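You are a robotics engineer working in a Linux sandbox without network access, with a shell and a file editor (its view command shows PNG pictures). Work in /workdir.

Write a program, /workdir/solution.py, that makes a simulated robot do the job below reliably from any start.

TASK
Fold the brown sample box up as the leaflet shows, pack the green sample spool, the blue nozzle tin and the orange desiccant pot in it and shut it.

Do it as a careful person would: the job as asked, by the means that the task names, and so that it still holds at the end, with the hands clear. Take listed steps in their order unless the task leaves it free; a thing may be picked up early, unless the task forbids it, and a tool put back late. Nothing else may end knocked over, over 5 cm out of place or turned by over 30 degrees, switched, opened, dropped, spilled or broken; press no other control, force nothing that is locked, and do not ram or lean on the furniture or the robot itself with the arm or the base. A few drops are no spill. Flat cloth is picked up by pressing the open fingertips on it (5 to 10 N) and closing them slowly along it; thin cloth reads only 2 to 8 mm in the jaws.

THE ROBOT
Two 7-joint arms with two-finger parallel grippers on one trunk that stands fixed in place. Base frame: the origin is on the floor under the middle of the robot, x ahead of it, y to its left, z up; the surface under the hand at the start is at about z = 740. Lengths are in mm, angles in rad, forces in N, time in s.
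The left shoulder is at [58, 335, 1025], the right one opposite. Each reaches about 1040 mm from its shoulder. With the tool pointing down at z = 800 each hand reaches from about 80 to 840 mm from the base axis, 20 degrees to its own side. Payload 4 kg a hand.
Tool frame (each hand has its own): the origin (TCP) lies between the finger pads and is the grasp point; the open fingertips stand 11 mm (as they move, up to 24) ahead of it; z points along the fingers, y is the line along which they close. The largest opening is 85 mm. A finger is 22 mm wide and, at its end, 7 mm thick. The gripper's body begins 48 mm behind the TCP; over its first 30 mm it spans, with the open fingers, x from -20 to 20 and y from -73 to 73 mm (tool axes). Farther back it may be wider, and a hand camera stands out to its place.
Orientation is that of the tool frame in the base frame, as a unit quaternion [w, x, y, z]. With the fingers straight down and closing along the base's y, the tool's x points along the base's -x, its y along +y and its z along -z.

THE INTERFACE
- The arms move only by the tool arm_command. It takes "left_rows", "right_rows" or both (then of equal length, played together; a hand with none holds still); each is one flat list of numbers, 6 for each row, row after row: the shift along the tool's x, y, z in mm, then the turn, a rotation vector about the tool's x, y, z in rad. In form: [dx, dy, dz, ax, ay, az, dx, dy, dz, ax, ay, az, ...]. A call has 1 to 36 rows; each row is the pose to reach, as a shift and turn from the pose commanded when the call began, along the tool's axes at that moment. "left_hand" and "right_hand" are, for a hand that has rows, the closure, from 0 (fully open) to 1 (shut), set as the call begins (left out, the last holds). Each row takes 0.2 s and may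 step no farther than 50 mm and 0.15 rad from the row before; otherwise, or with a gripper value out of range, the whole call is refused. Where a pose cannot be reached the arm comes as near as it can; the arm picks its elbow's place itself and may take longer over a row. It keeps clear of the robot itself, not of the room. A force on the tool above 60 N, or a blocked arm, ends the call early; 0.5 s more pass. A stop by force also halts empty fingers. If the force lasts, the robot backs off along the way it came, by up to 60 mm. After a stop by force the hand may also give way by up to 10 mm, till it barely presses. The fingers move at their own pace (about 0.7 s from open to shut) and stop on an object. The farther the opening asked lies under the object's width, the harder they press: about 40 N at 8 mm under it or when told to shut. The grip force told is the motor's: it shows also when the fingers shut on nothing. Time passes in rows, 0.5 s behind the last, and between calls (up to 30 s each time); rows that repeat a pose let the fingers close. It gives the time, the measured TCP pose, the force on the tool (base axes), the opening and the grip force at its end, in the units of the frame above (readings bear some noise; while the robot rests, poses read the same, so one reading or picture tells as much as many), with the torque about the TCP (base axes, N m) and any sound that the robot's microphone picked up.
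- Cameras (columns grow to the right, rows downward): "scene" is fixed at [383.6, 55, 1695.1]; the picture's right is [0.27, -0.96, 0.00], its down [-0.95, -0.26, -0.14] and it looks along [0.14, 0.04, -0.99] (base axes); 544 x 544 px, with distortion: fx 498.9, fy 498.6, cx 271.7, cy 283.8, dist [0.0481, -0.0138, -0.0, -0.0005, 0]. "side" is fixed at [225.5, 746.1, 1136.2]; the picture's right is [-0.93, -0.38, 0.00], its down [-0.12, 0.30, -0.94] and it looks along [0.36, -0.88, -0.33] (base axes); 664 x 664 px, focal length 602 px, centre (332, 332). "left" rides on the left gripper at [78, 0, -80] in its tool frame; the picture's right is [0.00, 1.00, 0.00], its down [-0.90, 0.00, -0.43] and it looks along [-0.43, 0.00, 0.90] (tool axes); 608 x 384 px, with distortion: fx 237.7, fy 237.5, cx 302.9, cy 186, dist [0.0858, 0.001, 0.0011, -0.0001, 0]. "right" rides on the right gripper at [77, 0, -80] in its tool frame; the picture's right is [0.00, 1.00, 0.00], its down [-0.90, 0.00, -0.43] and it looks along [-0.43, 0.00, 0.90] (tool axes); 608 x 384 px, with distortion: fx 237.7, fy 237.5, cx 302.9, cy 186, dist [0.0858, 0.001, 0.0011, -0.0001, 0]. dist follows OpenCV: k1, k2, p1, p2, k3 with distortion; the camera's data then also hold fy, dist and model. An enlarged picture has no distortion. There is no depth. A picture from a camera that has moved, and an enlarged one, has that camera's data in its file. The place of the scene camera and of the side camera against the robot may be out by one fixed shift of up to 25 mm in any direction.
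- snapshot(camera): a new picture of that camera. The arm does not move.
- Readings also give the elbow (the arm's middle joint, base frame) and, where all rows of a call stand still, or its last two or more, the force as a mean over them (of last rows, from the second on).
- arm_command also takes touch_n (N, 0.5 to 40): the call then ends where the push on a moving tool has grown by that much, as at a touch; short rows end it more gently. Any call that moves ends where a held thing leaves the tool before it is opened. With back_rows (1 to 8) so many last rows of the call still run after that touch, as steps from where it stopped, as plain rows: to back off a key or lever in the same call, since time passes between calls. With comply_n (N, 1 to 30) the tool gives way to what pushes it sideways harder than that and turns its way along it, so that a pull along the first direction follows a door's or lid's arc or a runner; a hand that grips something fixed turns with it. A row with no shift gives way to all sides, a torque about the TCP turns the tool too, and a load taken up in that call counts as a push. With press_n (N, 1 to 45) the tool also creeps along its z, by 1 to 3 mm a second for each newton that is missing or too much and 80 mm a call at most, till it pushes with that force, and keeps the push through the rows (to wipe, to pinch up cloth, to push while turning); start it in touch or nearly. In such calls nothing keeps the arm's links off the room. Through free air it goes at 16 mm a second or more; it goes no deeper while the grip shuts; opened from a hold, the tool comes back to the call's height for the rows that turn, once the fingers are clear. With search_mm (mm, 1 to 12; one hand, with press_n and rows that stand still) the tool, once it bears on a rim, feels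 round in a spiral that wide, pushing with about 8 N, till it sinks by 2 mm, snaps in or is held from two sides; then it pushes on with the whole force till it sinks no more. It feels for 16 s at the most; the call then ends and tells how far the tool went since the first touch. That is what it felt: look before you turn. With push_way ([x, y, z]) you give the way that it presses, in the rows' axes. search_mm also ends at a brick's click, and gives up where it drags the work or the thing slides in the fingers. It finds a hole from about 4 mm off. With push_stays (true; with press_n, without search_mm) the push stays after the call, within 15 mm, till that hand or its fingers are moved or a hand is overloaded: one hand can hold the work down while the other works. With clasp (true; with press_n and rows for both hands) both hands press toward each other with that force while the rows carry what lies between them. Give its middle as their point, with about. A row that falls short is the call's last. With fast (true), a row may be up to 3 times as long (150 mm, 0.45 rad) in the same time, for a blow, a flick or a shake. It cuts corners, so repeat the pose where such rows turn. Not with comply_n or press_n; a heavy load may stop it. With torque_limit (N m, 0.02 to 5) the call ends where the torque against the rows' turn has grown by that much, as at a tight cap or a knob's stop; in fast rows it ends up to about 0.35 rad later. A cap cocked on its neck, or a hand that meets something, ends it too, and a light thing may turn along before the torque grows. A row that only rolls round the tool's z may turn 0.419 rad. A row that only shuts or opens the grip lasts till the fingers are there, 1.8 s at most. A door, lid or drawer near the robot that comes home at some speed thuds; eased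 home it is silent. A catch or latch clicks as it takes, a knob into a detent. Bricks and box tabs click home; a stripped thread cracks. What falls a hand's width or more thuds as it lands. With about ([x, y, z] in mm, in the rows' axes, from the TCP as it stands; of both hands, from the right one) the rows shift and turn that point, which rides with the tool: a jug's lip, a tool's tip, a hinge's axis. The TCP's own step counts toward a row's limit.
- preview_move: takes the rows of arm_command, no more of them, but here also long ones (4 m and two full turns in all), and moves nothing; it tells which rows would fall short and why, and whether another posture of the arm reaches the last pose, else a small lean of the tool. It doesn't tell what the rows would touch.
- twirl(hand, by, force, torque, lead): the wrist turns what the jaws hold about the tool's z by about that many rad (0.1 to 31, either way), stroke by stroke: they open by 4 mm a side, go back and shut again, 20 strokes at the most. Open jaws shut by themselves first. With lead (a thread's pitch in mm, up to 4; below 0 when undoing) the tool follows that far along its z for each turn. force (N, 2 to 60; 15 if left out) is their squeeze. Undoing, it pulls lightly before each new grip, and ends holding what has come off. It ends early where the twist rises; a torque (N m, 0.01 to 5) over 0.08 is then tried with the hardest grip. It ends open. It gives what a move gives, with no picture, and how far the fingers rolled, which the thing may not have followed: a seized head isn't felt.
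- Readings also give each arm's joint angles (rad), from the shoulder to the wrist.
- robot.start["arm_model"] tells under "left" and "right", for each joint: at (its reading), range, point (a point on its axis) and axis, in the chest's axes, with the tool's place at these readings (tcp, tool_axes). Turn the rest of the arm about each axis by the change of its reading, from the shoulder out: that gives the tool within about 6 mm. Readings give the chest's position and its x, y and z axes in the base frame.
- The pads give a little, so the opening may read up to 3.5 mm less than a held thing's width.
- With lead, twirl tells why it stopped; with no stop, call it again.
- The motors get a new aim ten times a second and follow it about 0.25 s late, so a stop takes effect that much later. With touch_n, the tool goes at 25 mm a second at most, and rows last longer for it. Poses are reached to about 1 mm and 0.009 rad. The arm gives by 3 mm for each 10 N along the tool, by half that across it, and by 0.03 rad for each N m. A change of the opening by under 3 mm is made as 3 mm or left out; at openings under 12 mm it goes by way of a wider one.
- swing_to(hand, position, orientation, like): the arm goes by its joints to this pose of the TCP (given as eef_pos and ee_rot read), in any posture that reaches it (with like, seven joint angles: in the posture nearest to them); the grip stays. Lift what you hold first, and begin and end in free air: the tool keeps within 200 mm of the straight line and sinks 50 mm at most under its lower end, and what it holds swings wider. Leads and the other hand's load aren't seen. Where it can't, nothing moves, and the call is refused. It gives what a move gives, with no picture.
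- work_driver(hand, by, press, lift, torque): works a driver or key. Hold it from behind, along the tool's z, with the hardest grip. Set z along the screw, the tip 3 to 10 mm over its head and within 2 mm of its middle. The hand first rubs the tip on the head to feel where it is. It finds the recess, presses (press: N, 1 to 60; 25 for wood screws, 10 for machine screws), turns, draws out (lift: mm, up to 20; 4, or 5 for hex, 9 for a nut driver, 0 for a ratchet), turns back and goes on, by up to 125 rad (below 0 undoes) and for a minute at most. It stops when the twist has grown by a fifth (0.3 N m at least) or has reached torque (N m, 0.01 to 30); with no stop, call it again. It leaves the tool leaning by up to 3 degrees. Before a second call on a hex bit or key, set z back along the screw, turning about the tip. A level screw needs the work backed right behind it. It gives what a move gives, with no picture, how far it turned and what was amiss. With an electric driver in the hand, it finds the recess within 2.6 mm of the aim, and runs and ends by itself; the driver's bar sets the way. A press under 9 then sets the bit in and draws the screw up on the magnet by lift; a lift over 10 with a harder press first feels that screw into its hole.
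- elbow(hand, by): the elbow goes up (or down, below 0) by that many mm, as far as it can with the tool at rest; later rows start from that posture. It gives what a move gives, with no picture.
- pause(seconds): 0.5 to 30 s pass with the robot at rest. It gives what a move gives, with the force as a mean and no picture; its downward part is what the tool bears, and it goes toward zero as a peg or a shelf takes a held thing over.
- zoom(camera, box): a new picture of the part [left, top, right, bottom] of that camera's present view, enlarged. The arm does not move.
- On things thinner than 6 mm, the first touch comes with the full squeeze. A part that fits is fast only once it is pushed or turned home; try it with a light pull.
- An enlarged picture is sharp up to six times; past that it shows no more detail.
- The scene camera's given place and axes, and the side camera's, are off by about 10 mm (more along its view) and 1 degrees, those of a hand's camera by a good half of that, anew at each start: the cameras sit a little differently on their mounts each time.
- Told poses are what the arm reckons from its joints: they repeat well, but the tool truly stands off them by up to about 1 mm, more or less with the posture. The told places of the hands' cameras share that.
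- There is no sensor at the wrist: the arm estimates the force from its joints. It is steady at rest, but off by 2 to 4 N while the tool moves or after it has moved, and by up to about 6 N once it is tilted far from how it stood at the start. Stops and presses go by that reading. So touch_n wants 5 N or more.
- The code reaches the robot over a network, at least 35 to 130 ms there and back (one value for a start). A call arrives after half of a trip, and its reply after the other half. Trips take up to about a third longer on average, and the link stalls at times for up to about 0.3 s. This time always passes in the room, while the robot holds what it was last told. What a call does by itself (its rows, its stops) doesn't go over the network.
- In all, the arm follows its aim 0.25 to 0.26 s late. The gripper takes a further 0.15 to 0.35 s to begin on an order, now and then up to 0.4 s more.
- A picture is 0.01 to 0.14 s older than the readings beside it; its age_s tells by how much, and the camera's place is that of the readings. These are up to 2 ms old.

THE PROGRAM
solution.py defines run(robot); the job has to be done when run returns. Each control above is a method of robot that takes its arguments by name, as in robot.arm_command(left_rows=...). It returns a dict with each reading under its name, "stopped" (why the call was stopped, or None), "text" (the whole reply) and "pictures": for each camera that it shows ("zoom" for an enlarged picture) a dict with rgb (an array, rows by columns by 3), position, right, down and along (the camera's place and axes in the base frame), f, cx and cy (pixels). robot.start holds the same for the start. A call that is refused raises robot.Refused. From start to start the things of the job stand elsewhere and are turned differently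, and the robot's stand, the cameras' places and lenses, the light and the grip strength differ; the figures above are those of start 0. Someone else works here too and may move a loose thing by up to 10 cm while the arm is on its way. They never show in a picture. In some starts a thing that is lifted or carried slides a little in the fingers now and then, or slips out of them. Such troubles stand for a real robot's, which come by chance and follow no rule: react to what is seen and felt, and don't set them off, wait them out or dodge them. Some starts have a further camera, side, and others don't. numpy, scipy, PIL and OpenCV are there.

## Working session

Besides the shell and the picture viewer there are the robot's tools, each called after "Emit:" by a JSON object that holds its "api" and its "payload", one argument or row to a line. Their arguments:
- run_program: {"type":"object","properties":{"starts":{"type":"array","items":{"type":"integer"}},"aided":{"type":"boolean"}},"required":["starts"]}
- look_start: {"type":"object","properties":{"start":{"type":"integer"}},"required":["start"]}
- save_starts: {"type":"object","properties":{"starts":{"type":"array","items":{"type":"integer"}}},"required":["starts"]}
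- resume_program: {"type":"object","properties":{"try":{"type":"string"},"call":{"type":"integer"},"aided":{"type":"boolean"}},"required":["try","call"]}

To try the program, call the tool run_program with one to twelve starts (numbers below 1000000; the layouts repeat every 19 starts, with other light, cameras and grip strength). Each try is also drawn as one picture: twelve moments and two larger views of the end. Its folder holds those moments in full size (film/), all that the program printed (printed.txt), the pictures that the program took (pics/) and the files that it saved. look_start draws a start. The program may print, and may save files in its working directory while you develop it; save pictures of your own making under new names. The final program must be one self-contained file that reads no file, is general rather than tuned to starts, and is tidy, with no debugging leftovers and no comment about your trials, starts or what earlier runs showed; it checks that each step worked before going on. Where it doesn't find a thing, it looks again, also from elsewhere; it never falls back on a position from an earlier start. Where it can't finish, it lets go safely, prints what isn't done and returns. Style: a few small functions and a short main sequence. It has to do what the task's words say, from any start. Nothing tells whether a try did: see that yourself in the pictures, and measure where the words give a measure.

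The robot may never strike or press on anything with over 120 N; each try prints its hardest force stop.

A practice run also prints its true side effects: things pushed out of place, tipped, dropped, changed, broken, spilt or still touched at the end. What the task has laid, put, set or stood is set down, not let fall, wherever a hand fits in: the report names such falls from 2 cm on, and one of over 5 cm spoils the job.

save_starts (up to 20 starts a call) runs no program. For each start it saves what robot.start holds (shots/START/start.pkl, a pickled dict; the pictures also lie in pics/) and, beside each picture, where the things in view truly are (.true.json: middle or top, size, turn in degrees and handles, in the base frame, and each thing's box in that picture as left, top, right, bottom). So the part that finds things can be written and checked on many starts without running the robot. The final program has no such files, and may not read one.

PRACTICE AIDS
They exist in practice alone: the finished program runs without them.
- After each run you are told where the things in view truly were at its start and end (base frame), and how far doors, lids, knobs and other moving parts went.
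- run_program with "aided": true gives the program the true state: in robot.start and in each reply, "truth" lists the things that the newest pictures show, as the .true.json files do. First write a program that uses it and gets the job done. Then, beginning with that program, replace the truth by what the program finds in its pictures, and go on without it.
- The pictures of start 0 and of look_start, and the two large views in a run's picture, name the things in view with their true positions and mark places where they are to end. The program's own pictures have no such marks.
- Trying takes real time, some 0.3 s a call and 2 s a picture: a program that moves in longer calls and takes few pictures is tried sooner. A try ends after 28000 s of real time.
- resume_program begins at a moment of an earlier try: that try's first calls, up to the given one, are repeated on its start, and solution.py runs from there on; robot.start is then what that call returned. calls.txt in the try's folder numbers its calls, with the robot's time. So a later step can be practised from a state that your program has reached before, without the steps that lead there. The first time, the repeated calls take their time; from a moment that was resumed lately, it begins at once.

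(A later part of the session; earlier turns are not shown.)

View /tmp/a.png

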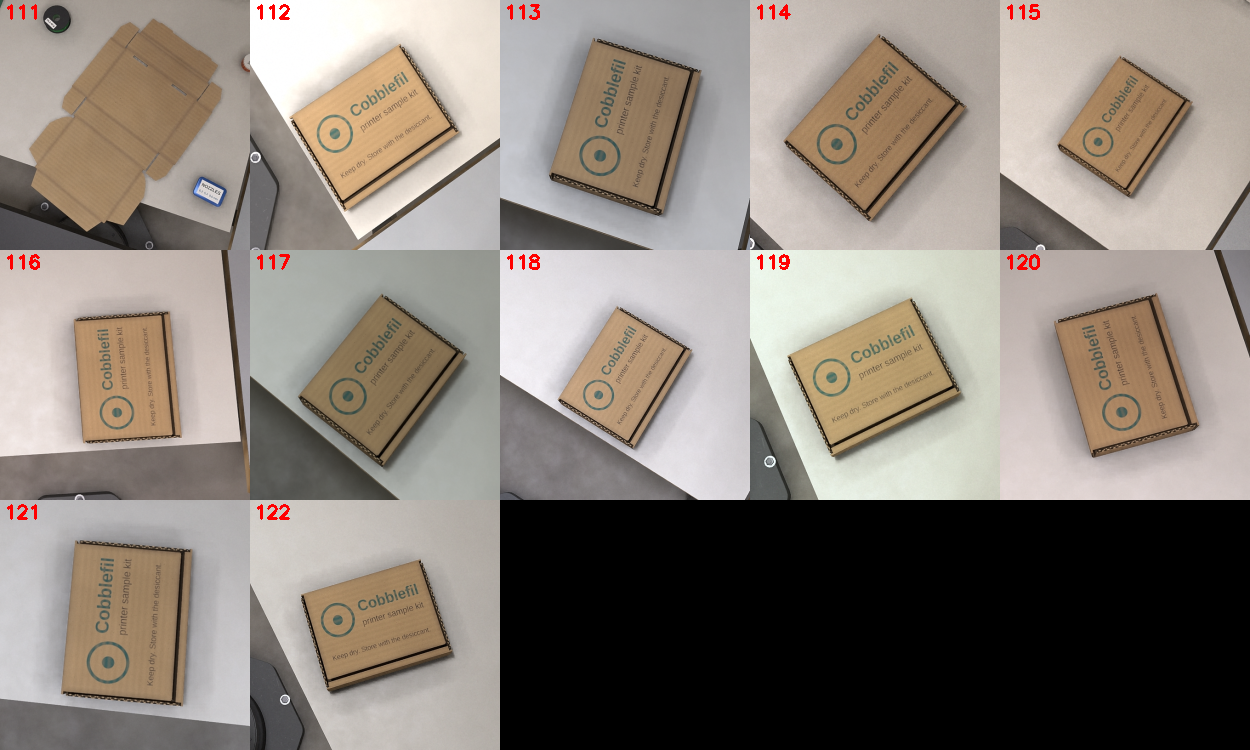

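Emit:
{"api": "run_program", "payload": {
  "starts": [123,124,125,126,127,128,129,130,131,132,133,134]
}}

```text
start 123: the program ran to its end; ended at 692 s after 332 calls; force stops 0; side effects: none; picture: runs/155_start123/film.png
truly, at the start (base frame, mm): brown sample box middle [507.0, 125.0, 741.0], turned -20.0 degrees; green sample spool middle [349.0, 320.0, 752.0], turned -43.0 degrees; brown sample box inside top [507.0, 127.0, 743.0], turned -20.0 degrees; blue nozzle tin middle [317.0, -98.0, 750.0], turned -50.0 degrees; orange desiccant pot middle [389.0, -45.0, 754.0], turned -169.0 degrees; brown sample box left lid wing middle [471.0, 326.0, 741.0], turned to 0.0 degrees (shut 90.0, open 0.0); brown sample box lid middle [567.0, 289.0, 741.0], turned to 0.0 degrees (shut 90.0, open 0.0); brown sample box lid flap middle [594.0, 364.0, 741.0], turned to 0.0 degrees (shut 90.0, open 0.0); brown sample box left back ear middle [432.0, 247.0, 741.0], turned to 0.0 degrees (shut 90.0, open 0.0); brown sample box back wall middle [538.0, 209.0, 741.0], turned to -0.0 degrees (shut 90.0, open 0.0); brown sample box inner wall middle [460.0, -4.0, 741.0], turned to 0.0 degrees (shut 90.0, open 0.0); brown sample box wall top middle [468.0, 18.0, 741.0], turned to -0.0 degrees (shut 90.0, open 0.0); brown sample box right lid wing middle [664.0, 256.0, 741.0], turned to 0.0 degrees (shut 90.0, open 0.0); brown sample box front wall middle [476.0, 41.0, 741.0], turned to -0.0 degrees (shut 90.0, open 0.0); brown sample box right front ear middle [581.0, 1.0, 741.0], turned to -0.0 degrees (shut 90.0, open 0.0); brown sample box left side middle [401.0, 163.0, 741.0], turned to 0.0 degrees (shut 90.0, open 0.0)
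truly, at the end (base frame, mm): brown sample box middle [465.0, -39.0, 741.0], turned 0.0 degrees; green sample spool middle [416.0, -29.0, 755.0], turned -29.0 degrees; brown sample box inside top [466.0, -37.0, 743.0], turned 0.0 degrees; blue nozzle tin middle [515.0, -33.0, 753.0], turned -91.0 degrees; orange desiccant pot middle [471.0, -17.0, 757.0], turned -155.0 degrees; planet carrier middle [569.0, -446.0, 758.0], turned -81.0 degrees; ring gear middle [529.0, -572.0, 754.0], turned -108.0 degrees; yellow cloth middle [513.0, 629.0, 758.0], its own corners [[441.0, 699.0, 743.0], [511.0, 622.0, 743.0], [638.0, 584.0, 743.0], [444.0, 616.0, 743.0]], 25% lying open; brown sample box left front ear middle [399.0, -105.0, 762.0], turned to 89.5 degrees (shut 90.0, open 0.0); brown sample box wall top middle [465.0, -105.0, 782.0], turned to 91.7 degrees (shut 90.0, open 0.0); brown sample box front wall middle [465.0, -109.0, 762.0], turned to 89.3 degrees (shut 90.0, open 0.0); brown sample box inner wall middle [465.0, -101.0, 762.0], turned to 87.3 degrees (shut 90.0, open 0.0); brown sample box lid flap middle [465.0, -97.0, 765.0], turned to 85.6 degrees (shut 90.0, open 0.0); brown sample box right front ear middle [531.0, -106.0, 762.0], turned to 89.5 degrees (shut 90.0, open 0.0); brown sample box left side middle [374.0, -38.0, 762.0], turned to 89.6 degrees (shut 90.0, open 0.0); brown sample box left lid wing middle [379.0, -34.0, 766.0], turned to 90.3 degrees (shut 90.0, open 0.0)
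truly, parts that move: brown sample box left lid wing turns from 90 (shut) to 0 (open) degrees: 0 at the start, 0 to 159.3 on the way, 90.3 at the end; brown sample box lid turns from 90 (shut) to 0 (open) degrees: 0 at the start, -1.2 to 93.7 on the way, 93.7 at the end; brown sample box lid flap turns from 90 (shut) to 0 (open) degrees: 0 at the start, 0 to 102.1 on the way, 85.6 at the end; brown sample box left back ear turns from 90 (shut) to 0 (open) degrees: 0 at the start, -55.1 to 142.6 on the way, 89.3 at the end; brown sample box back wall turns from 90 (shut) to 0 (open) degrees: -0 at the start, -0.3 to 90.7 on the way, 86.9 at the end; brown sample box inner wall turns from 90 (shut) to 0 (open) degrees: 0 at the start, -0.1 to 109.4 on the way, 87.3 at the end; brown sample box wall top turns from 90 (shut) to 0 (open) degrees: -0 at the start, -0 to 98.5 on the way, 91.7 at the end; brown sample box right lid wing turns from 90 (shut) to 0 (open) degrees: 0 at the start, 0 to 164 on the way, 96.3 at the end
The box is folded, packed and shut.

start 124: the program ran to its end; ended at 752 s after 356 calls; force stops 0; side effects: none; picture: runs/155_start124/film.png
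truly, at the start (base frame, mm): brown sample box middle [417.0, 4.0, 741.0], turned -88.0 degrees; green sample spool middle [490.0, 235.0, 752.0], turned 70.0 degrees; brown sample box inside top [419.0, 4.0, 743.0], turned -88.0 degrees; blue nozzle tin middle [339.0, -200.0, 750.0], turned 106.0 degrees; orange desiccant pot middle [449.0, -205.0, 754.0], turned -25.0 degrees; brown sample box left back ear middle [502.0, 119.0, 741.0], turned to 0.0 degrees (shut 90.0, open 0.0); brown sample box left lid wing middle [590.0, 112.0, 741.0], turned to 0.0 degrees (shut 90.0, open 0.0); brown sample box left side middle [413.0, 116.0, 741.0], turned to 0.0 degrees (shut 90.0, open 0.0); brown sample box back wall middle [507.0, 7.0, 741.0], turned to -0.0 degrees (shut 90.0, open 0.0); brown sample box lid middle [591.0, 10.0, 741.0], turned to -0.0 degrees (shut 90.0, open 0.0); brown sample box right back ear middle [510.0, -105.0, 741.0], turned to 0.0 degrees (shut 90.0, open 0.0); brown sample box right side middle [421.0, -108.0, 741.0], turned to 0.0 degrees (shut 90.0, open 0.0); brown sample box left front ear middle [322.0, 113.0, 741.0], turned to -0.0 degrees (shut 90.0, open 0.0); brown sample box lid flap middle [671.0, 13.0, 741.0], turned to 0.0 degrees (shut 90.0, open 0.0); brown sample box right lid wing middle [597.0, -92.0, 741.0], turned to 0.0 degrees (shut 90.0, open 0.0); brown sample box right front ear middle [329.0, -111.0, 741.0], turned to -0.0 degrees (shut 90.0, open 0.0)
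truly, at the end (base frame, mm): brown sample box middle [490.0, -42.0, 741.0], turned 0.0 degrees; green sample spool middle [446.0, -31.0, 755.0], turned 160.0 degrees; brown sample box inside top [490.0, -40.0, 743.0], turned 0.0 degrees; blue nozzle tin middle [541.0, -35.0, 753.0], turned -91.0 degrees; orange desiccant pot middle [497.0, -19.0, 757.0], turned 64.0 degrees; yellow cloth middle [513.0, 529.0, 758.0], its own corners [[441.0, 599.0, 743.0], [511.0, 522.0, 743.0], [638.0, 484.0, 743.0], [444.0, 516.0, 743.0]], 25% lying open; planet carrier middle [569.0, -546.0, 758.0], turned -81.0 degrees; brown sample box left front ear middle [424.0, -108.0, 762.0], turned to 89.5 degrees (shut 90.0, open 0.0); brown sample box wall top middle [490.0, -108.0, 782.0], turned to 91.6 degrees (shut 90.0, open 0.0); brown sample box front wall middle [490.0, -112.0, 762.0], turned to 89.3 degrees (shut 90.0, open 0.0); ring gear middle [529.0, -672.0, 754.0], turned -108.0 degrees; brown sample box inner wall middle [490.0, -104.0, 762.0], turned to 87.4 degrees (shut 90.0, open 0.0); brown sample box lid flap middle [490.0, -100.0, 765.0], turned to 85.9 degrees (shut 90.0, open 0.0); brown sample box right front ear middle [556.0, -108.0, 762.0], turned to 89.5 degrees (shut 90.0, open 0.0); brown sample box left side middle [398.0, -42.0, 762.0], turned to 89.9 degrees (shut 90.0, open 0.0); brown sample box left lid wing middle [403.0, -37.0, 767.0], turned to 89.7 degrees (shut 90.0, open 0.0)
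truly, parts that move: brown sample box left back ear turns from 90 (shut) to 0 (open) degrees: 0 at the start, -58 to 150.7 on the way, 89.3 at the end; brown sample box left lid wing turns from 90 (shut) to 0 (open) degrees: 0 at the start, 0 to 160.7 on the way, 89.7 at the end; brown sample box left side turns from 90 (shut) to 0 (open) degrees: 0 at the start, 0 to 154.3 on the way, 89.9 at the end; brown sample box back wall turns from 90 (shut) to 0 (open) degrees: -0 at the start, -0.3 to 90.7 on the way, 86.9 at the end; brown sample box lid turns from 90 (shut) to 0 (open) degrees: -0 at the start, -6.8 to 93.4 on the way, 93.4 at the end; brown sample box right back ear turns from 90 (shut) to 0 (open) degrees: 0 at the start, -55.8 to 145.6 on the way, 89.3 at the end; brown sample box right side turns from 90 (shut) to 0 (open) degrees: 0 at the start, 0 to 153.6 on the way, 90.1 at the end; brown sample box left front ear turns from 90 (shut) to 0 (open) degrees: -0 at the start, -58.1 to 149.8 on the way, 89.5 at the end
The box is folded, packed and shut.

start 125: the program ran to its end; ended at 658 s after 325 calls; force stops 0; side effects: none; picture: runs/155_start125/film.png
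truly, at the start (base frame, mm): brown sample box middle [530.0, -15.0, 741.0], turned -107.0 degrees; green sample spool middle [443.0, 282.0, 752.0], turned -112.0 degrees; brown sample box inside top [532.0, -15.0, 743.0], turned -107.0 degrees; blue nozzle tin middle [447.0, -209.0, 750.0], turned 177.0 degrees; orange desiccant pot middle [569.0, -226.0, 754.0], turned 66.0 degrees; brown sample box left front ear middle [475.0, 119.0, 741.0], turned to -0.0 degrees (shut 90.0, open 0.0); brown sample box left side middle [563.0, 93.0, 741.0], turned to 0.0 degrees (shut 90.0, open 0.0); brown sample box left back ear middle [648.0, 66.0, 741.0], turned to 0.0 degrees (shut 90.0, open 0.0); brown sample box front wall middle [444.0, 11.0, 741.0], turned to -0.0 degrees (shut 90.0, open 0.0); brown sample box wall top middle [421.0, 18.0, 741.0], turned to -0.0 degrees (shut 90.0, open 0.0); brown sample box inner wall middle [399.0, 25.0, 741.0], turned to 0.0 degrees (shut 90.0, open 0.0); brown sample box right side middle [497.0, -122.0, 741.0], turned to 0.0 degrees (shut 90.0, open 0.0); brown sample box right back ear middle [583.0, -148.0, 741.0], turned to 0.0 degrees (shut 90.0, open 0.0); brown sample box right front ear middle [410.0, -95.0, 741.0], turned to -0.0 degrees (shut 90.0, open 0.0); brown sample box back wall middle [616.0, -41.0, 741.0], turned to -0.0 degrees (shut 90.0, open 0.0); brown sample box right lid wing middle [670.0, -164.0, 741.0], turned to 0.0 degrees (shut 90.0, open 0.0)
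truly, at the end (base frame, mm): brown sample box middle [492.0, -43.0, 741.0], turned 0.0 degrees; green sample spool middle [445.0, -31.0, 755.0], turned -56.0 degrees; brown sample box inside top [492.0, -42.0, 743.0], turned 0.0 degrees; blue nozzle tin middle [542.0, -37.0, 753.0], turned -91.0 degrees; orange desiccant pot middle [499.0, -21.0, 757.0], turned 170.0 degrees; brown sample box left front ear middle [426.0, -110.0, 762.0], turned to 89.5 degrees (shut 90.0, open 0.0); yellow cloth middle [612.0, 529.0, 758.0], its own corners [[541.0, 600.0, 743.0], [611.0, 522.0, 743.0], [737.0, 484.0, 743.0], [544.0, 516.0, 743.0]], 25% lying open; brown sample box wall top middle [492.0, -109.0, 782.0], turned to 92.8 degrees (shut 90.0, open 0.0); brown sample box front wall middle [492.0, -113.0, 762.0], turned to 89.3 degrees (shut 90.0, open 0.0); brown sample box inner wall middle [492.0, -106.0, 762.0], turned to 86.2 degrees (shut 90.0, open 0.0); brown sample box lid flap middle [492.0, -101.0, 765.0], turned to 85.6 degrees (shut 90.0, open 0.0); brown sample box right front ear middle [558.0, -109.0, 762.0], turned to 89.5 degrees (shut 90.0, open 0.0); brown sample box left side middle [400.0, -44.0, 762.0], turned to 89.7 degrees (shut 90.0, open 0.0); planet carrier middle [669.0, -546.0, 758.0], turned -81.0 degrees; brown sample box left lid wing middle [405.0, -39.0, 766.0], turned to 90.4 degrees (shut 90.0, open 0.0); brown sample box lid middle [492.0, -36.0, 782.0], turned to 93.8 degrees (shut 90.0, open 0.0)
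truly, parts that move: brown sample box left front ear turns from 90 (shut) to 0 (open) degrees: -0 at the start, -54.1 to 143.5 on the way, 89.5 at the end; brown sample box left side turns from 90 (shut) to 0 (open) degrees: 0 at the start, 0 to 153.2 on the way, 89.7 at the end; brown sample box left back ear turns from 90 (shut) to 0 (open) degrees: 0 at the start, -54 to 146.5 on the way, 89.3 at the end; brown sample box front wall turns from 90 (shut) to 0 (open) degrees: -0 at the start, -0.2 to 90.7 on the way, 89.3 at the end; brown sample box wall top turns from 90 (shut) to 0 (open) degrees: -0 at the start, -0 to 96.6 on the way, 92.8 at the end; brown sample box inner wall turns from 90 (shut) to 0 (open) degrees: 0 at the start, 0 to 100.7 on the way, 86.2 at the end; brown sample box right side turns from 90 (shut) to 0 (open) degrees: 0 at the start, 0 to 153.4 on the way, 90.4 at the end; brown sample box right back ear turns from 90 (shut) to 0 (open) degrees: 0 at the start, -54.8 to 150.3 on the way, 89.3 at the end
The box is folded, packed and shut.

start 126: the program ran to its end; ended at 678 s after 341 calls; force stops 0; side effects: none; picture: runs/155_start126/film.png
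truly, at the start (base frame, mm): brown sample box middle [520.0, 80.0, 741.0], turned -94.0 degrees; green sample spool middle [473.0, 338.0, 752.0], turned -23.0 degrees; brown sample box inside top [521.0, 80.0, 743.0], turned -94.0 degrees; blue nozzle tin middle [523.0, -150.0, 750.0], turned -20.0 degrees; orange desiccant pot middle [645.0, -144.0, 754.0], turned -12.0 degrees; brown sample box right side middle [511.0, -32.0, 741.0], turned to 0.0 degrees (shut 90.0, open 0.0); brown sample box left side middle [528.0, 192.0, 741.0], turned to 0.0 degrees (shut 90.0, open 0.0); brown sample box left front ear middle [437.0, 198.0, 741.0], turned to -0.0 degrees (shut 90.0, open 0.0); brown sample box right back ear middle [600.0, -38.0, 741.0], turned to 0.0 degrees (shut 90.0, open 0.0); brown sample box right front ear middle [420.0, -25.0, 741.0], turned to -0.0 degrees (shut 90.0, open 0.0); brown sample box left back ear middle [617.0, 185.0, 741.0], turned to 0.0 degrees (shut 90.0, open 0.0); brown sample box front wall middle [430.0, 86.0, 741.0], turned to -0.0 degrees (shut 90.0, open 0.0); brown sample box wall top middle [406.0, 88.0, 741.0], turned to -0.0 degrees (shut 90.0, open 0.0); brown sample box right lid wing middle [688.0, -35.0, 741.0], turned to 0.0 degrees (shut 90.0, open 0.0); brown sample box inner wall middle [383.0, 90.0, 741.0], turned to -0.0 degrees (shut 90.0, open 0.0); brown sample box back wall middle [609.0, 73.0, 741.0], turned to -0.0 degrees (shut 90.0, open 0.0)
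truly, at the end (base frame, mm): brown sample box middle [511.0, -40.0, 741.0], turned 1.0 degrees; green sample spool middle [467.0, -30.0, 755.0], turned 66.0 degrees; brown sample box inside top [511.0, -38.0, 743.0], turned 1.0 degrees; blue nozzle tin middle [565.0, -34.0, 753.0], turned 90.0 degrees; orange desiccant pot middle [521.0, -20.0, 757.0], turned 93.0 degrees; brown sample box left front ear middle [446.0, -106.0, 762.0], turned to 89.5 degrees (shut 90.0, open 0.0); brown sample box wall top middle [512.0, -106.0, 782.0], turned to 91.4 degrees (shut 90.0, open 0.0); brown sample box front wall middle [512.0, -109.0, 762.0], turned to 89.3 degrees (shut 90.0, open 0.0); brown sample box inner wall middle [511.0, -102.0, 762.0], turned to 87.6 degrees (shut 90.0, open 0.0); brown sample box lid flap middle [511.0, -97.0, 765.0], turned to 85.6 degrees (shut 90.0, open 0.0); brown sample box left side middle [419.0, -41.0, 762.0], turned to 90.3 degrees (shut 90.0, open 0.0); yellow cloth middle [662.0, 579.0, 758.0], its own corners [[591.0, 650.0, 743.0], [661.0, 572.0, 743.0], [787.0, 534.0, 743.0], [594.0, 566.0, 743.0]], 25% lying open; brown sample box left lid wing middle [424.0, -36.0, 766.0], turned to 89.8 degrees (shut 90.0, open 0.0); brown sample box right front ear middle [577.0, -105.0, 762.0], turned to 89.5 degrees (shut 90.0, open 0.0); ring gear middle [679.0, -622.0, 754.0], turned -108.0 degrees; brown sample box lid middle [511.0, -32.0, 782.0], turned to 93.7 degrees (shut 90.0, open 0.0)
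truly, parts that move: brown sample box right side turns from 90 (shut) to 0 (open) degrees: 0 at the start, 0 to 153.3 on the way, 90.3 at the end; brown sample box left side turns from 90 (shut) to 0 (open) degrees: 0 at the start, 0 to 151.8 on the way, 90.3 at the end; brown sample box left front ear turns from 90 (shut) to 0 (open) degrees: -0 at the start, -49.4 to 142.3 on the way, 89.5 at the end; brown sample box right back ear turns from 90 (shut) to 0 (open) degrees: 0 at the start, -54.8 to 149.7 on the way, 89.3 at the end; brown sample box right front ear turns from 90 (shut) to 0 (open) degrees: -0 at the start, -54.8 to 146.3 on the way, 89.5 at the end; brown sample box left back ear turns from 90 (shut) to 0 (open) degrees: 0 at the start, -49.3 to 146.2 on the way, 89.3 at the end; brown sample box front wall turns from 90 (shut) to 0 (open) degrees: -0 at the start, -0.1 to 90.8 on the way, 89.3 at the end; brown sample box wall top turns from 90 (shut) to 0 (open) degrees: -0 at the start, -1.2 to 98.3 on the way, 91.4 at the end
Pack: stopped in row 14 (right hand): the held thing left the tool; the commanded pose is now the measured one
The box is folded, packed and shut.

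start 127: the program ran to its end; ended at 703 s after 352 calls; force stops 0; side effects: none; picture: runs/155_start127/film.png
truly, at the start (base frame, mm): brown sample box middle [610.0, 81.0, 741.0], turned 90.0 degrees; green sample spool middle [614.0, 296.0, 752.0], turned -156.0 degrees; brown sample box inside top [609.0, 81.0, 743.0], turned 90.0 degrees; blue nozzle tin middle [452.0, -97.0, 750.0], turned -45.0 degrees; orange desiccant pot middle [634.0, -103.0, 754.0], turned 87.0 degrees; brown sample box right back ear middle [522.0, 193.0, 741.0], turned to 0.0 degrees (shut 90.0, open 0.0); brown sample box left back ear middle [521.0, -31.0, 741.0], turned to 0.0 degrees (shut 90.0, open 0.0); brown sample box right lid wing middle [434.0, 184.0, 741.0], turned to 0.0 degrees (shut 90.0, open 0.0); brown sample box left side middle [610.0, -32.0, 741.0], turned to 0.0 degrees (shut 90.0, open 0.0); brown sample box right side middle [611.0, 193.0, 741.0], turned to 0.0 degrees (shut 90.0, open 0.0); brown sample box left lid wing middle [433.0, -21.0, 741.0], turned to 0.0 degrees (shut 90.0, open 0.0); brown sample box back wall middle [521.0, 81.0, 741.0], turned to -0.0 degrees (shut 90.0, open 0.0); brown sample box lid middle [436.0, 81.0, 741.0], turned to -0.0 degrees (shut 90.0, open 0.0); brown sample box left front ear middle [701.0, -32.0, 741.0], turned to -0.0 degrees (shut 90.0, open 0.0); brown sample box lid flap middle [356.0, 82.0, 741.0], turned to -0.0 degrees (shut 90.0, open 0.0); brown sample box right front ear middle [702.0, 192.0, 741.0], turned to -0.0 degrees (shut 90.0, open 0.0)
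truly, at the end (base frame, mm): brown sample box middle [489.0, -41.0, 741.0], turned 0.0 degrees; green sample spool middle [442.0, -32.0, 755.0], turned 100.0 degrees; brown sample box inside top [489.0, -39.0, 743.0], turned 0.0 degrees; blue nozzle tin middle [538.0, -33.0, 753.0], turned -89.0 degrees; orange desiccant pot middle [491.0, -18.0, 757.0], turned -2.0 degrees; brown sample box left front ear middle [424.0, -107.0, 762.0], turned to 89.5 degrees (shut 90.0, open 0.0); brown sample box wall top middle [490.0, -107.0, 782.0], turned to 90.8 degrees (shut 90.0, open 0.0); brown sample box front wall middle [490.0, -110.0, 762.0], turned to 89.3 degrees (shut 90.0, open 0.0); ring gear middle [629.0, -572.0, 754.0], turned -108.0 degrees; brown sample box inner wall middle [490.0, -103.0, 762.0], turned to 88.2 degrees (shut 90.0, open 0.0); brown sample box lid flap middle [490.0, -98.0, 764.0], turned to 85.6 degrees (shut 90.0, open 0.0); planet carrier middle [669.0, -446.0, 758.0], turned -81.0 degrees; brown sample box right front ear middle [555.0, -106.0, 762.0], turned to 89.5 degrees (shut 90.0, open 0.0); yellow cloth middle [613.0, 629.0, 758.0], its own corners [[541.0, 699.0, 743.0], [611.0, 622.0, 743.0], [738.0, 584.0, 743.0], [544.0, 616.0, 743.0]], 25% lying open; brown sample box left side middle [398.0, -41.0, 762.0], turned to 89.2 degrees (shut 90.0, open 0.0); brown sample box left lid wing middle [402.0, -36.0, 766.0], turned to 89.4 degrees (shut 90.0, open 0.0)
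truly, parts that move: brown sample box right back ear turns from 90 (shut) to 0 (open) degrees: 0 at the start, -53 to 143.8 on the way, 89.3 at the end; brown sample box left back ear turns from 90 (shut) to 0 (open) degrees: 0 at the start, -58.7 to 140.4 on the way, 89.3 at the end; brown sample box right lid wing turns from 90 (shut) to 0 (open) degrees: 0 at the start, 0 to 160.5 on the way, 94.1 at the end; brown sample box left side turns from 90 (shut) to 0 (open) degrees: 0 at the start, 0 to 154.5 on the way, 89.2 at the end; brown sample box right side turns from 90 (shut) to 0 (open) degrees: 0 at the start, 0 to 152.9 on the way, 90.2 at the end; brown sample box left lid wing turns from 90 (shut) to 0 (open) degrees: 0 at the start, 0 to 154.5 on the way, 89.4 at the end; brown sample box back wall turns from 90 (shut) to 0 (open) degrees: -0 at the start, -1.2 to 90.6 on the way, 87 at the end; brown sample box lid turns from 90 (shut) to 0 (open) degrees: -0 at the start, -7.7 to 93.8 on the way, 93.8 at the end
The box is folded, packed and shut.

start 128: the program ran to its end; ended at 688 s after 346 calls; force stops 0; side effects: none; picture: runs/155_start128/film.png
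truly, at the start (base frame, mm): brown sample box middle [509.0, 13.0, 741.0], turned -95.0 degrees; green sample spool middle [618.0, 219.0, 752.0], turned 55.0 degrees; brown sample box inside top [511.0, 13.0, 743.0], turned -95.0 degrees; blue nozzle tin middle [605.0, -210.0, 750.0], turned 27.0 degrees; orange desiccant pot middle [648.0, -140.0, 754.0], turned 178.0 degrees; brown sample box left side middle [519.0, 125.0, 741.0], turned to 0.0 degrees (shut 90.0, open 0.0); brown sample box left front ear middle [428.0, 133.0, 741.0], turned to -0.0 degrees (shut 90.0, open 0.0); brown sample box right front ear middle [408.0, -90.0, 741.0], turned to -0.0 degrees (shut 90.0, open 0.0); brown sample box left back ear middle [608.0, 117.0, 741.0], turned to 0.0 degrees (shut 90.0, open 0.0); brown sample box right side middle [499.0, -98.0, 741.0], turned to 0.0 degrees (shut 90.0, open 0.0); brown sample box right back ear middle [588.0, -106.0, 741.0], turned to 0.0 degrees (shut 90.0, open 0.0); brown sample box front wall middle [420.0, 21.0, 741.0], turned to -0.0 degrees (shut 90.0, open 0.0); brown sample box wall top middle [396.0, 24.0, 741.0], turned to -0.0 degrees (shut 90.0, open 0.0); brown sample box inner wall middle [372.0, 26.0, 741.0], turned to -0.0 degrees (shut 90.0, open 0.0); brown sample box left lid wing middle [694.0, 99.0, 741.0], turned to 0.0 degrees (shut 90.0, open 0.0); brown sample box back wall middle [598.0, 5.0, 741.0], turned to -0.0 degrees (shut 90.0, open 0.0)
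truly, at the end (base frame, mm): brown sample box middle [493.0, -44.0, 741.0], turned 1.0 degrees; green sample spool middle [447.0, -35.0, 755.0], turned 145.0 degrees; brown sample box inside top [492.0, -42.0, 743.0], turned 1.0 degrees; blue nozzle tin middle [543.0, -36.0, 753.0], turned 90.0 degrees; orange desiccant pot middle [500.0, -22.0, 757.0], turned -77.0 degrees; brown sample box left front ear middle [428.0, -111.0, 762.0], turned to 89.5 degrees (shut 90.0, open 0.0); yellow cloth middle [612.0, 529.0, 758.0], its own corners [[541.0, 600.0, 743.0], [611.0, 522.0, 743.0], [737.0, 484.0, 743.0], [544.0, 516.0, 743.0]], 25% lying open; brown sample box wall top middle [494.0, -110.0, 782.0], turned to 91.1 degrees (shut 90.0, open 0.0); brown sample box front wall middle [494.0, -113.0, 762.0], turned to 89.3 degrees (shut 90.0, open 0.0); brown sample box inner wall middle [494.0, -106.0, 762.0], turned to 87.9 degrees (shut 90.0, open 0.0); brown sample box lid flap middle [494.0, -101.0, 762.0], turned to 84.8 degrees (shut 90.0, open 0.0); brown sample box left side middle [401.0, -45.0, 762.0], turned to 89.8 degrees (shut 90.0, open 0.0); brown sample box right front ear middle [560.0, -108.0, 762.0], turned to 89.5 degrees (shut 90.0, open 0.0); brown sample box left lid wing middle [405.0, -40.0, 765.0], turned to 89.5 degrees (shut 90.0, open 0.0); brown sample box lid middle [492.0, -37.0, 781.0], turned to 94.7 degrees (shut 90.0, open 0.0); brown sample box left back ear middle [423.0, 21.0, 762.0], turned to 89.3 degrees (shut 90.0, open 0.0)
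truly, parts that move: brown sample box left side turns from 90 (shut) to 0 (open) degrees: 0 at the start, 0 to 154 on the way, 89.8 at the end; brown sample box left front ear turns from 90 (shut) to 0 (open) degrees: -0 at the start, -57.1 to 145 on the way, 89.5 at the end; brown sample box right front ear turns from 90 (shut) to 0 (open) degrees: -0 at the start, -60.7 to 147 on the way, 89.5 at the end; brown sample box left back ear turns from 90 (shut) to 0 (open) degrees: 0 at the start, -57.1 to 145.6 on the way, 89.3 at the end; brown sample box right side turns from 90 (shut) to 0 (open) degrees: 0 at the start, 0 to 155.1 on the way, 90.1 at the end; brown sample box right back ear turns from 90 (shut) to 0 (open) degrees: 0 at the start, -60.7 to 148.5 on the way, 89.3 at the end; brown sample box front wall turns from 90 (shut) to 0 (open) degrees: -0 at the start, -0.2 to 90.7 on the way, 89.3 at the end; brown sample box wall top turns from 90 (shut) to 0 (open) degrees: -0 at the start, -1.5 to 97.7 on the way, 91.1 at the end
The box is folded, packed and shut.

start 129: the program ran to its end; ended at 668 s after 321 calls; force stops 0; side effects: none; picture: runs/155_start129/film.png
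truly, at the start (base frame, mm): brown sample box middle [565.0, 90.0, 741.0], turned -135.0 degrees; green sample spool middle [474.0, 269.0, 752.0], turned 9.0 degrees; brown sample box inside top [566.0, 89.0, 743.0], turned -135.0 degrees; blue nozzle tin middle [711.0, -202.0, 750.0], turned 46.0 degrees; orange desiccant pot middle [520.0, -159.0, 754.0], turned 2.0 degrees; brown sample box right lid wing middle [618.0, -108.0, 741.0], turned to 0.0 degrees (shut 90.0, open 0.0); brown sample box inner wall middle [468.0, 187.0, 741.0], turned to 0.0 degrees (shut 90.0, open 0.0); brown sample box wall top middle [485.0, 170.0, 741.0], turned to -0.0 degrees (shut 90.0, open 0.0); brown sample box front wall middle [502.0, 153.0, 741.0], turned to -0.0 degrees (shut 90.0, open 0.0); brown sample box right back ear middle [549.0, -52.0, 741.0], turned to 0.0 degrees (shut 90.0, open 0.0); brown sample box right front ear middle [421.0, 75.0, 741.0], turned to -0.0 degrees (shut 90.0, open 0.0); brown sample box right side middle [486.0, 11.0, 741.0], turned to 0.0 degrees (shut 90.0, open 0.0); brown sample box left front ear middle [580.0, 233.0, 741.0], turned to -0.0 degrees (shut 90.0, open 0.0); brown sample box left side middle [645.0, 169.0, 741.0], turned to 0.0 degrees (shut 90.0, open 0.0); brown sample box lid middle [688.0, -34.0, 741.0], turned to 0.0 degrees (shut 90.0, open 0.0); brown sample box back wall middle [629.0, 26.0, 741.0], turned to -0.0 degrees (shut 90.0, open 0.0)
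truly, at the end (base frame, mm): brown sample box middle [514.0, -40.0, 741.0], turned 2.0 degrees; green sample spool middle [467.0, -33.0, 755.0], turned -156.0 degrees; brown sample box inside top [514.0, -38.0, 743.0], turned 2.0 degrees; blue nozzle tin middle [562.0, -26.0, 753.0], turned -88.0 degrees; orange desiccant pot middle [521.0, -11.0, 757.0], turned 154.0 degrees; brown sample box left front ear middle [451.0, -108.0, 762.0], turned to 89.5 degrees (shut 90.0, open 0.0); brown sample box wall top middle [517.0, -106.0, 783.0], turned to 89.8 degrees (shut 90.0, open 0.0); brown sample box front wall middle [517.0, -109.0, 762.0], turned to 89.3 degrees (shut 90.0, open 0.0); brown sample box inner wall middle [516.0, -102.0, 762.0], turned to 89.3 degrees (shut 90.0, open 0.0); brown sample box lid flap middle [516.0, -98.0, 760.0], turned to 84.8 degrees (shut 90.0, open 0.0); yellow cloth middle [663.0, 529.0, 758.0], its own corners [[591.0, 599.0, 743.0], [661.0, 522.0, 743.0], [788.0, 484.0, 743.0], [594.0, 516.0, 743.0]], 25% lying open; brown sample box left side middle [423.0, -43.0, 762.0], turned to 89.5 degrees (shut 90.0, open 0.0); brown sample box left lid wing middle [427.0, -39.0, 764.0], turned to 89.9 degrees (shut 90.0, open 0.0); brown sample box right front ear middle [582.0, -104.0, 762.0], turned to 89.5 degrees (shut 90.0, open 0.0); brown sample box lid middle [514.0, -34.0, 779.0], turned to 94.8 degrees (shut 90.0, open 0.0); brown sample box left back ear middle [444.0, 23.0, 762.0], turned to 89.4 degrees (shut 90.0, open 0.0)
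truly, parts that move: brown sample box right lid wing turns from 90 (shut) to 0 (open) degrees: 0 at the start, 0 to 167.1 on the way, 98.4 at the end; brown sample box inner wall turns from 90 (shut) to 0 (open) degrees: 0 at the start, 0 to 121.5 on the way, 89.3 at the end; brown sample box wall top turns from 90 (shut) to 0 (open) degrees: -0 at the start, -0 to 94.3 on the way, 89.8 at the end; brown sample box front wall turns from 90 (shut) to 0 (open) degrees: -0 at the start, -0.2 to 91.3 on the way, 89.3 at the end; brown sample box right back ear turns from 90 (shut) to 0 (open) degrees: 0 at the start, -56.1 to 146.8 on the way, 89.4 at the end; brown sample box right front ear turns from 90 (shut) to 0 (open) degrees: -0 at the start, -56.1 to 136.7 on the way, 89.5 at the end; brown sample box right side turns from 90 (shut) to 0 (open) degrees: 0 at the start, 0 to 153.7 on the way, 90.3 at the end; brown sample box left front ear turns from 90 (shut) to 0 (open) degrees: -0 at the start, -44.3 to 139.1 on the way, 89.5 at the end
The box is folded, packed and shut.

start 130: the program ran to its end; ended at 696 s after 342 calls; force stops 0; side effects: none; picture: runs/155_start130/film.png
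truly, at the start (base frame, mm): brown sample box middle [452.0, -24.0, 741.0], turned 71.0 degrees; green sample spool middle [558.0, 200.0, 752.0], turned -115.0 degrees; brown sample box inside top [450.0, -23.0, 743.0], turned 71.0 degrees; blue nozzle tin middle [317.0, -205.0, 750.0], turned -99.0 degrees; orange desiccant pot middle [594.0, -218.0, 754.0], turned -19.0 degrees; brown sample box right side middle [489.0, 82.0, 741.0], turned to 0.0 degrees (shut 90.0, open 0.0); brown sample box right front ear middle [575.0, 52.0, 741.0], turned to -0.0 degrees (shut 90.0, open 0.0); brown sample box right back ear middle [405.0, 112.0, 741.0], turned to 0.0 degrees (shut 90.0, open 0.0); brown sample box left front ear middle [501.0, -160.0, 741.0], turned to -0.0 degrees (shut 90.0, open 0.0); brown sample box right lid wing middle [319.0, 132.0, 741.0], turned to 0.0 degrees (shut 90.0, open 0.0); brown sample box left side middle [415.0, -129.0, 741.0], turned to 0.0 degrees (shut 90.0, open 0.0); brown sample box front wall middle [537.0, -53.0, 741.0], turned to -0.0 degrees (shut 90.0, open 0.0); brown sample box back wall middle [367.0, 6.0, 741.0], turned to -0.0 degrees (shut 90.0, open 0.0); brown sample box wall top middle [559.0, -61.0, 741.0], turned to -0.0 degrees (shut 90.0, open 0.0); brown sample box inner wall middle [581.0, -69.0, 741.0], turned to -0.0 degrees (shut 90.0, open 0.0); brown sample box left back ear middle [331.0, -100.0, 741.0], turned to 0.0 degrees (shut 90.0, open 0.0)
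truly, at the end (base frame, mm): brown sample box middle [469.0, -52.0, 741.0], turned 2.0 degrees; green sample spool middle [420.0, -43.0, 755.0], turned 172.0 degrees; brown sample box inside top [469.0, -50.0, 743.0], turned 2.0 degrees; blue nozzle tin middle [518.0, -42.0, 753.0], turned -88.0 degrees; orange desiccant pot middle [467.0, -29.0, 757.0], turned -93.0 degrees; yellow cloth middle [512.0, 529.0, 758.0], its own corners [[441.0, 600.0, 743.0], [511.0, 522.0, 743.0], [637.0, 484.0, 743.0], [444.0, 516.0, 743.0]], 25% lying open; planet carrier middle [569.0, -546.0, 758.0], turned -81.0 degrees; brown sample box left front ear middle [405.0, -120.0, 762.0], turned to 89.5 degrees (shut 90.0, open 0.0); brown sample box wall top middle [471.0, -118.0, 783.0], turned to 79.1 degrees (shut 90.0, open 0.0); brown sample box front wall middle [471.0, -121.0, 762.0], turned to 89.4 degrees (shut 90.0, open 0.0); brown sample box inner wall middle [471.0, -114.0, 764.0], turned to 99.8 degrees (shut 90.0, open 0.0); brown sample box lid flap middle [471.0, -110.0, 765.0], turned to 85.7 degrees (shut 90.0, open 0.0); ring gear middle [529.0, -672.0, 754.0], turned -108.0 degrees; brown sample box right front ear middle [537.0, -116.0, 762.0], turned to 89.5 degrees (shut 90.0, open 0.0); brown sample box left side middle [377.0, -55.0, 762.0], turned to 89.3 degrees (shut 90.0, open 0.0); brown sample box left lid wing middle [382.0, -50.0, 766.0], turned to 89.9 degrees (shut 90.0, open 0.0)
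truly, parts that move: brown sample box right side turns from 90 (shut) to 0 (open) degrees: 0 at the start, 0 to 152.9 on the way, 90.1 at the end; brown sample box right front ear turns from 90 (shut) to 0 (open) degrees: -0 at the start, -53.2 to 145.2 on the way, 89.5 at the end; brown sample box right back ear turns from 90 (shut) to 0 (open) degrees: 0 at the start, -53.2 to 142.8 on the way, 89.3 at the end; brown sample box left front ear turns from 90 (shut) to 0 (open) degrees: -0 at the start, -53.1 to 149.8 on the way, 89.5 at the end; brown sample box right lid wing turns from 90 (shut) to 0 (open) degrees: 0 at the start, 0 to 162.7 on the way, 95.5 at the end; brown sample box left side turns from 90 (shut) to 0 (open) degrees: 0 at the start, 0 to 152.8 on the way, 89.3 at the end; brown sample box front wall turns from 90 (shut) to 0 (open) degrees: -0 at the start, -0.2 to 90.7 on the way, 89.4 at the end; brown sample box back wall turns from 90 (shut) to 0 (open) degrees: -0 at the start, -0.4 to 90.7 on the way, 86.9 at the end
The box is folded, packed and shut.

start 131: the program ran to its end; ended at 663 s after 334 calls; force stops 0; side effects: none; picture: runs/155_start131/film.png
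truly, at the start (base frame, mm): brown sample box middle [584.0, 142.0, 741.0], turned -89.0 degrees; green sample spool middle [589.0, 333.0, 752.0], turned 142.0 degrees; brown sample box inside top [586.0, 142.0, 743.0], turned -89.0 degrees; blue nozzle tin middle [570.0, -69.0, 750.0], turned 164.0 degrees; orange desiccant pot middle [666.0, -74.0, 754.0], turned -5.0 degrees; brown sample box left front ear middle [491.0, 252.0, 741.0], turned to -0.0 degrees (shut 90.0, open 0.0); brown sample box left side middle [582.0, 254.0, 741.0], turned to 0.0 degrees (shut 90.0, open 0.0); brown sample box right front ear middle [494.0, 29.0, 741.0], turned to -0.0 degrees (shut 90.0, open 0.0); brown sample box right side middle [586.0, 30.0, 741.0], turned to 0.0 degrees (shut 90.0, open 0.0); brown sample box wall top middle [470.0, 140.0, 741.0], turned to -0.0 degrees (shut 90.0, open 0.0); brown sample box inner wall middle [447.0, 140.0, 741.0], turned to 0.0 degrees (shut 90.0, open 0.0); brown sample box front wall middle [494.0, 140.0, 741.0], turned to -0.0 degrees (shut 90.0, open 0.0); brown sample box right back ear middle [675.0, 31.0, 741.0], turned to 0.0 degrees (shut 90.0, open 0.0); brown sample box left back ear middle [672.0, 255.0, 741.0], turned to 0.0 degrees (shut 90.0, open 0.0); brown sample box back wall middle [674.0, 143.0, 741.0], turned to -0.0 degrees (shut 90.0, open 0.0); brown sample box right lid wing middle [762.0, 42.0, 741.0], turned to 0.0 degrees (shut 90.0, open 0.0)
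truly, at the end (base frame, mm): brown sample box middle [512.0, -40.0, 741.0], turned 1.0 degrees; green sample spool middle [465.0, -31.0, 755.0], turned -142.0 degrees; brown sample box inside top [512.0, -38.0, 743.0], turned 1.0 degrees; blue nozzle tin middle [563.0, -34.0, 753.0], turned -89.0 degrees; orange desiccant pot middle [520.0, -19.0, 757.0], turned 41.0 degrees; brown sample box left front ear middle [447.0, -107.0, 762.0], turned to 89.5 degrees (shut 90.0, open 0.0); brown sample box wall top middle [513.0, -106.0, 782.0], turned to 91.6 degrees (shut 90.0, open 0.0); brown sample box front wall middle [513.0, -109.0, 762.0], turned to 89.3 degrees (shut 90.0, open 0.0); brown sample box inner wall middle [513.0, -102.0, 762.0], turned to 87.4 degrees (shut 90.0, open 0.0); brown sample box lid flap middle [513.0, -98.0, 764.0], turned to 85.3 degrees (shut 90.0, open 0.0); brown sample box left side middle [421.0, -41.0, 762.0], turned to 89.3 degrees (shut 90.0, open 0.0); ring gear middle [679.0, -572.0, 754.0], turned -108.0 degrees; brown sample box left lid wing middle [425.0, -36.0, 766.0], turned to 90.1 degrees (shut 90.0, open 0.0); brown sample box right front ear middle [579.0, -105.0, 762.0], turned to 89.5 degrees (shut 90.0, open 0.0); planet carrier middle [719.0, -446.0, 758.0], turned -81.0 degrees; brown sample box left back ear middle [443.0, 25.0, 762.0], turned to 89.3 degrees (shut 90.0, open 0.0)
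truly, parts that move: brown sample box left front ear turns from 90 (shut) to 0 (open) degrees: -0 at the start, -50.6 to 142.9 on the way, 89.5 at the end; brown sample box left side turns from 90 (shut) to 0 (open) degrees: 0 at the start, 0 to 152.2 on the way, 89.3 at the end; brown sample box right front ear turns from 90 (shut) to 0 (open) degrees: -0 at the start, -61.1 to 138.3 on the way, 89.5 at the end; brown sample box right side turns from 90 (shut) to 0 (open) degrees: 0 at the start, 0 to 155.2 on the way, 89.8 at the end; brown sample box wall top turns from 90 (shut) to 0 (open) degrees: -0 at the start, -0.1 to 94.3 on the way, 91.6 at the end; brown sample box inner wall turns from 90 (shut) to 0 (open) degrees: 0 at the start, 0 to 109.3 on the way, 87.4 at the end; brown sample box front wall turns from 90 (shut) to 0 (open) degrees: -0 at the start, -0.2 to 90.9 on the way, 89.3 at the end; brown sample box right back ear turns from 90 (shut) to 0 (open) degrees: 0 at the start, -61.1 to 149.1 on the way, 89.3 at the end
The box is folded, packed and shut.

start 132: the program ran to its end; ended at 702 s after 347 calls; force stops 0; side effects: none; picture: runs/155_start132/film.png
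truly, at the start (base frame, mm): brown sample box middle [546.0, 101.0, 741.0], turned -88.0 degrees; green sample spool middle [656.0, 259.0, 752.0], turned -142.0 degrees; brown sample box inside top [548.0, 102.0, 743.0], turned -88.0 degrees; blue nozzle tin middle [453.0, -133.0, 750.0], turned -108.0 degrees; orange desiccant pot middle [558.0, -108.0, 754.0], turned 159.0 degrees; brown sample box right side middle [549.0, -11.0, 741.0], turned to 0.0 degrees (shut 90.0, open 0.0); brown sample box right front ear middle [458.0, -13.0, 741.0], turned to -0.0 degrees (shut 90.0, open 0.0); brown sample box left front ear middle [451.0, 211.0, 741.0], turned to -0.0 degrees (shut 90.0, open 0.0); brown sample box right back ear middle [638.0, -8.0, 741.0], turned to 0.0 degrees (shut 90.0, open 0.0); brown sample box inner wall middle [409.0, 97.0, 741.0], turned to 0.0 degrees (shut 90.0, open 0.0); brown sample box wall top middle [432.0, 98.0, 741.0], turned to -0.0 degrees (shut 90.0, open 0.0); brown sample box front wall middle [456.0, 99.0, 741.0], turned to -0.0 degrees (shut 90.0, open 0.0); brown sample box left side middle [542.0, 214.0, 741.0], turned to 0.0 degrees (shut 90.0, open 0.0); brown sample box right lid wing middle [726.0, 5.0, 741.0], turned to 0.0 degrees (shut 90.0, open 0.0); brown sample box left back ear middle [631.0, 216.0, 741.0], turned to 0.0 degrees (shut 90.0, open 0.0); brown sample box back wall middle [636.0, 104.0, 741.0], turned to -0.0 degrees (shut 90.0, open 0.0)
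truly, at the end (base frame, mm): brown sample box middle [491.0, -40.0, 741.0], turned 1.0 degrees; green sample spool middle [446.0, -29.0, 755.0], turned -66.0 degrees; brown sample box inside top [491.0, -38.0, 743.0], turned 1.0 degrees; blue nozzle tin middle [541.0, -32.0, 753.0], turned -89.0 degrees; orange desiccant pot middle [497.0, -18.0, 757.0], turned -125.0 degrees; brown sample box left front ear middle [427.0, -107.0, 762.0], turned to 89.5 degrees (shut 90.0, open 0.0); brown sample box wall top middle [493.0, -106.0, 782.0], turned to 91.3 degrees (shut 90.0, open 0.0); brown sample box front wall middle [493.0, -109.0, 762.0], turned to 89.3 degrees (shut 90.0, open 0.0); yellow cloth middle [612.0, 579.0, 758.0], its own corners [[541.0, 650.0, 743.0], [611.0, 572.0, 743.0], [737.0, 534.0, 743.0], [544.0, 566.0, 743.0]], 25% lying open; brown sample box inner wall middle [493.0, -102.0, 762.0], turned to 87.7 degrees (shut 90.0, open 0.0); brown sample box lid flap middle [493.0, -97.0, 761.0], turned to 84.2 degrees (shut 90.0, open 0.0); brown sample box left side middle [400.0, -42.0, 762.0], turned to 90.3 degrees (shut 90.0, open 0.0); brown sample box right front ear middle [559.0, -104.0, 762.0], turned to 89.5 degrees (shut 90.0, open 0.0); brown sample box left lid wing middle [404.0, -37.0, 765.0], turned to 89.2 degrees (shut 90.0, open 0.0); brown sample box lid middle [491.0, -33.0, 780.0], turned to 95.2 degrees (shut 90.0, open 0.0); brown sample box left back ear middle [422.0, 25.0, 762.0], turned to 89.3 degrees (shut 90.0, open 0.0)
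truly, parts that move: brown sample box right side turns from 90 (shut) to 0 (open) degrees: 0 at the start, 0 to 154.6 on the way, 90 at the end; brown sample box right front ear turns from 90 (shut) to 0 (open) degrees: -0 at the start, -59 to 149.7 on the way, 89.5 at the end; brown sample box left front ear turns from 90 (shut) to 0 (open) degrees: -0 at the start, -58.4 to 142.4 on the way, 89.5 at the end; brown sample box right back ear turns from 90 (shut) to 0 (open) degrees: 0 at the start, -58.9 to 146.9 on the way, 89.3 at the end; brown sample box inner wall turns from 90 (shut) to 0 (open) degrees: 0 at the start, -0.5 to 108.6 on the way, 87.7 at the end; brown sample box wall top turns from 90 (shut) to 0 (open) degrees: -0 at the start, -0.1 to 98.3 on the way, 91.3 at the end; brown sample box front wall turns from 90 (shut) to 0 (open) degrees: -0 at the start, -0.1 to 90.7 on the way, 89.3 at the end; brown sample box left side turns from 90 (shut) to 0 (open) degrees: 0 at the start, 0 to 154.4 on the way, 90.3 at the end
The box is folded, packed and shut.

start 133: the program ran to its end; ended at 685 s after 332 calls; force stops 0; side effects: none; picture: runs/155_start133/film.png
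truly, at the start (base frame, mm): brown sample box middle [439.0, 18.0, 741.0], turned -63.0 degrees; green sample spool middle [587.0, 281.0, 752.0], turned -4.0 degrees; brown sample box inside top [440.0, 19.0, 743.0], turned -63.0 degrees; blue nozzle tin middle [418.0, -199.0, 750.0], turned 10.0 degrees; orange desiccant pot middle [666.0, -98.0, 754.0], turned 102.0 degrees; brown sample box left lid wing middle [550.0, 189.0, 741.0], turned to 0.0 degrees (shut 90.0, open 0.0); brown sample box left back ear middle [468.0, 158.0, 741.0], turned to 0.0 degrees (shut 90.0, open 0.0); brown sample box left side middle [388.0, 118.0, 741.0], turned to 0.0 degrees (shut 90.0, open 0.0); brown sample box right side middle [489.0, -82.0, 741.0], turned to 0.0 degrees (shut 90.0, open 0.0); brown sample box lid middle [594.0, 96.0, 741.0], turned to -0.0 degrees (shut 90.0, open 0.0); brown sample box back wall middle [519.0, 58.0, 741.0], turned to -0.0 degrees (shut 90.0, open 0.0); brown sample box right front ear middle [408.0, -123.0, 741.0], turned to -0.0 degrees (shut 90.0, open 0.0); brown sample box lid flap middle [666.0, 132.0, 741.0], turned to 0.0 degrees (shut 90.0, open 0.0); brown sample box right back ear middle [569.0, -42.0, 741.0], turned to 0.0 degrees (shut 90.0, open 0.0); brown sample box left front ear middle [307.0, 77.0, 741.0], turned to -0.0 degrees (shut 90.0, open 0.0); brown sample box front wall middle [358.0, -23.0, 741.0], turned to -0.0 degrees (shut 90.0, open 0.0)
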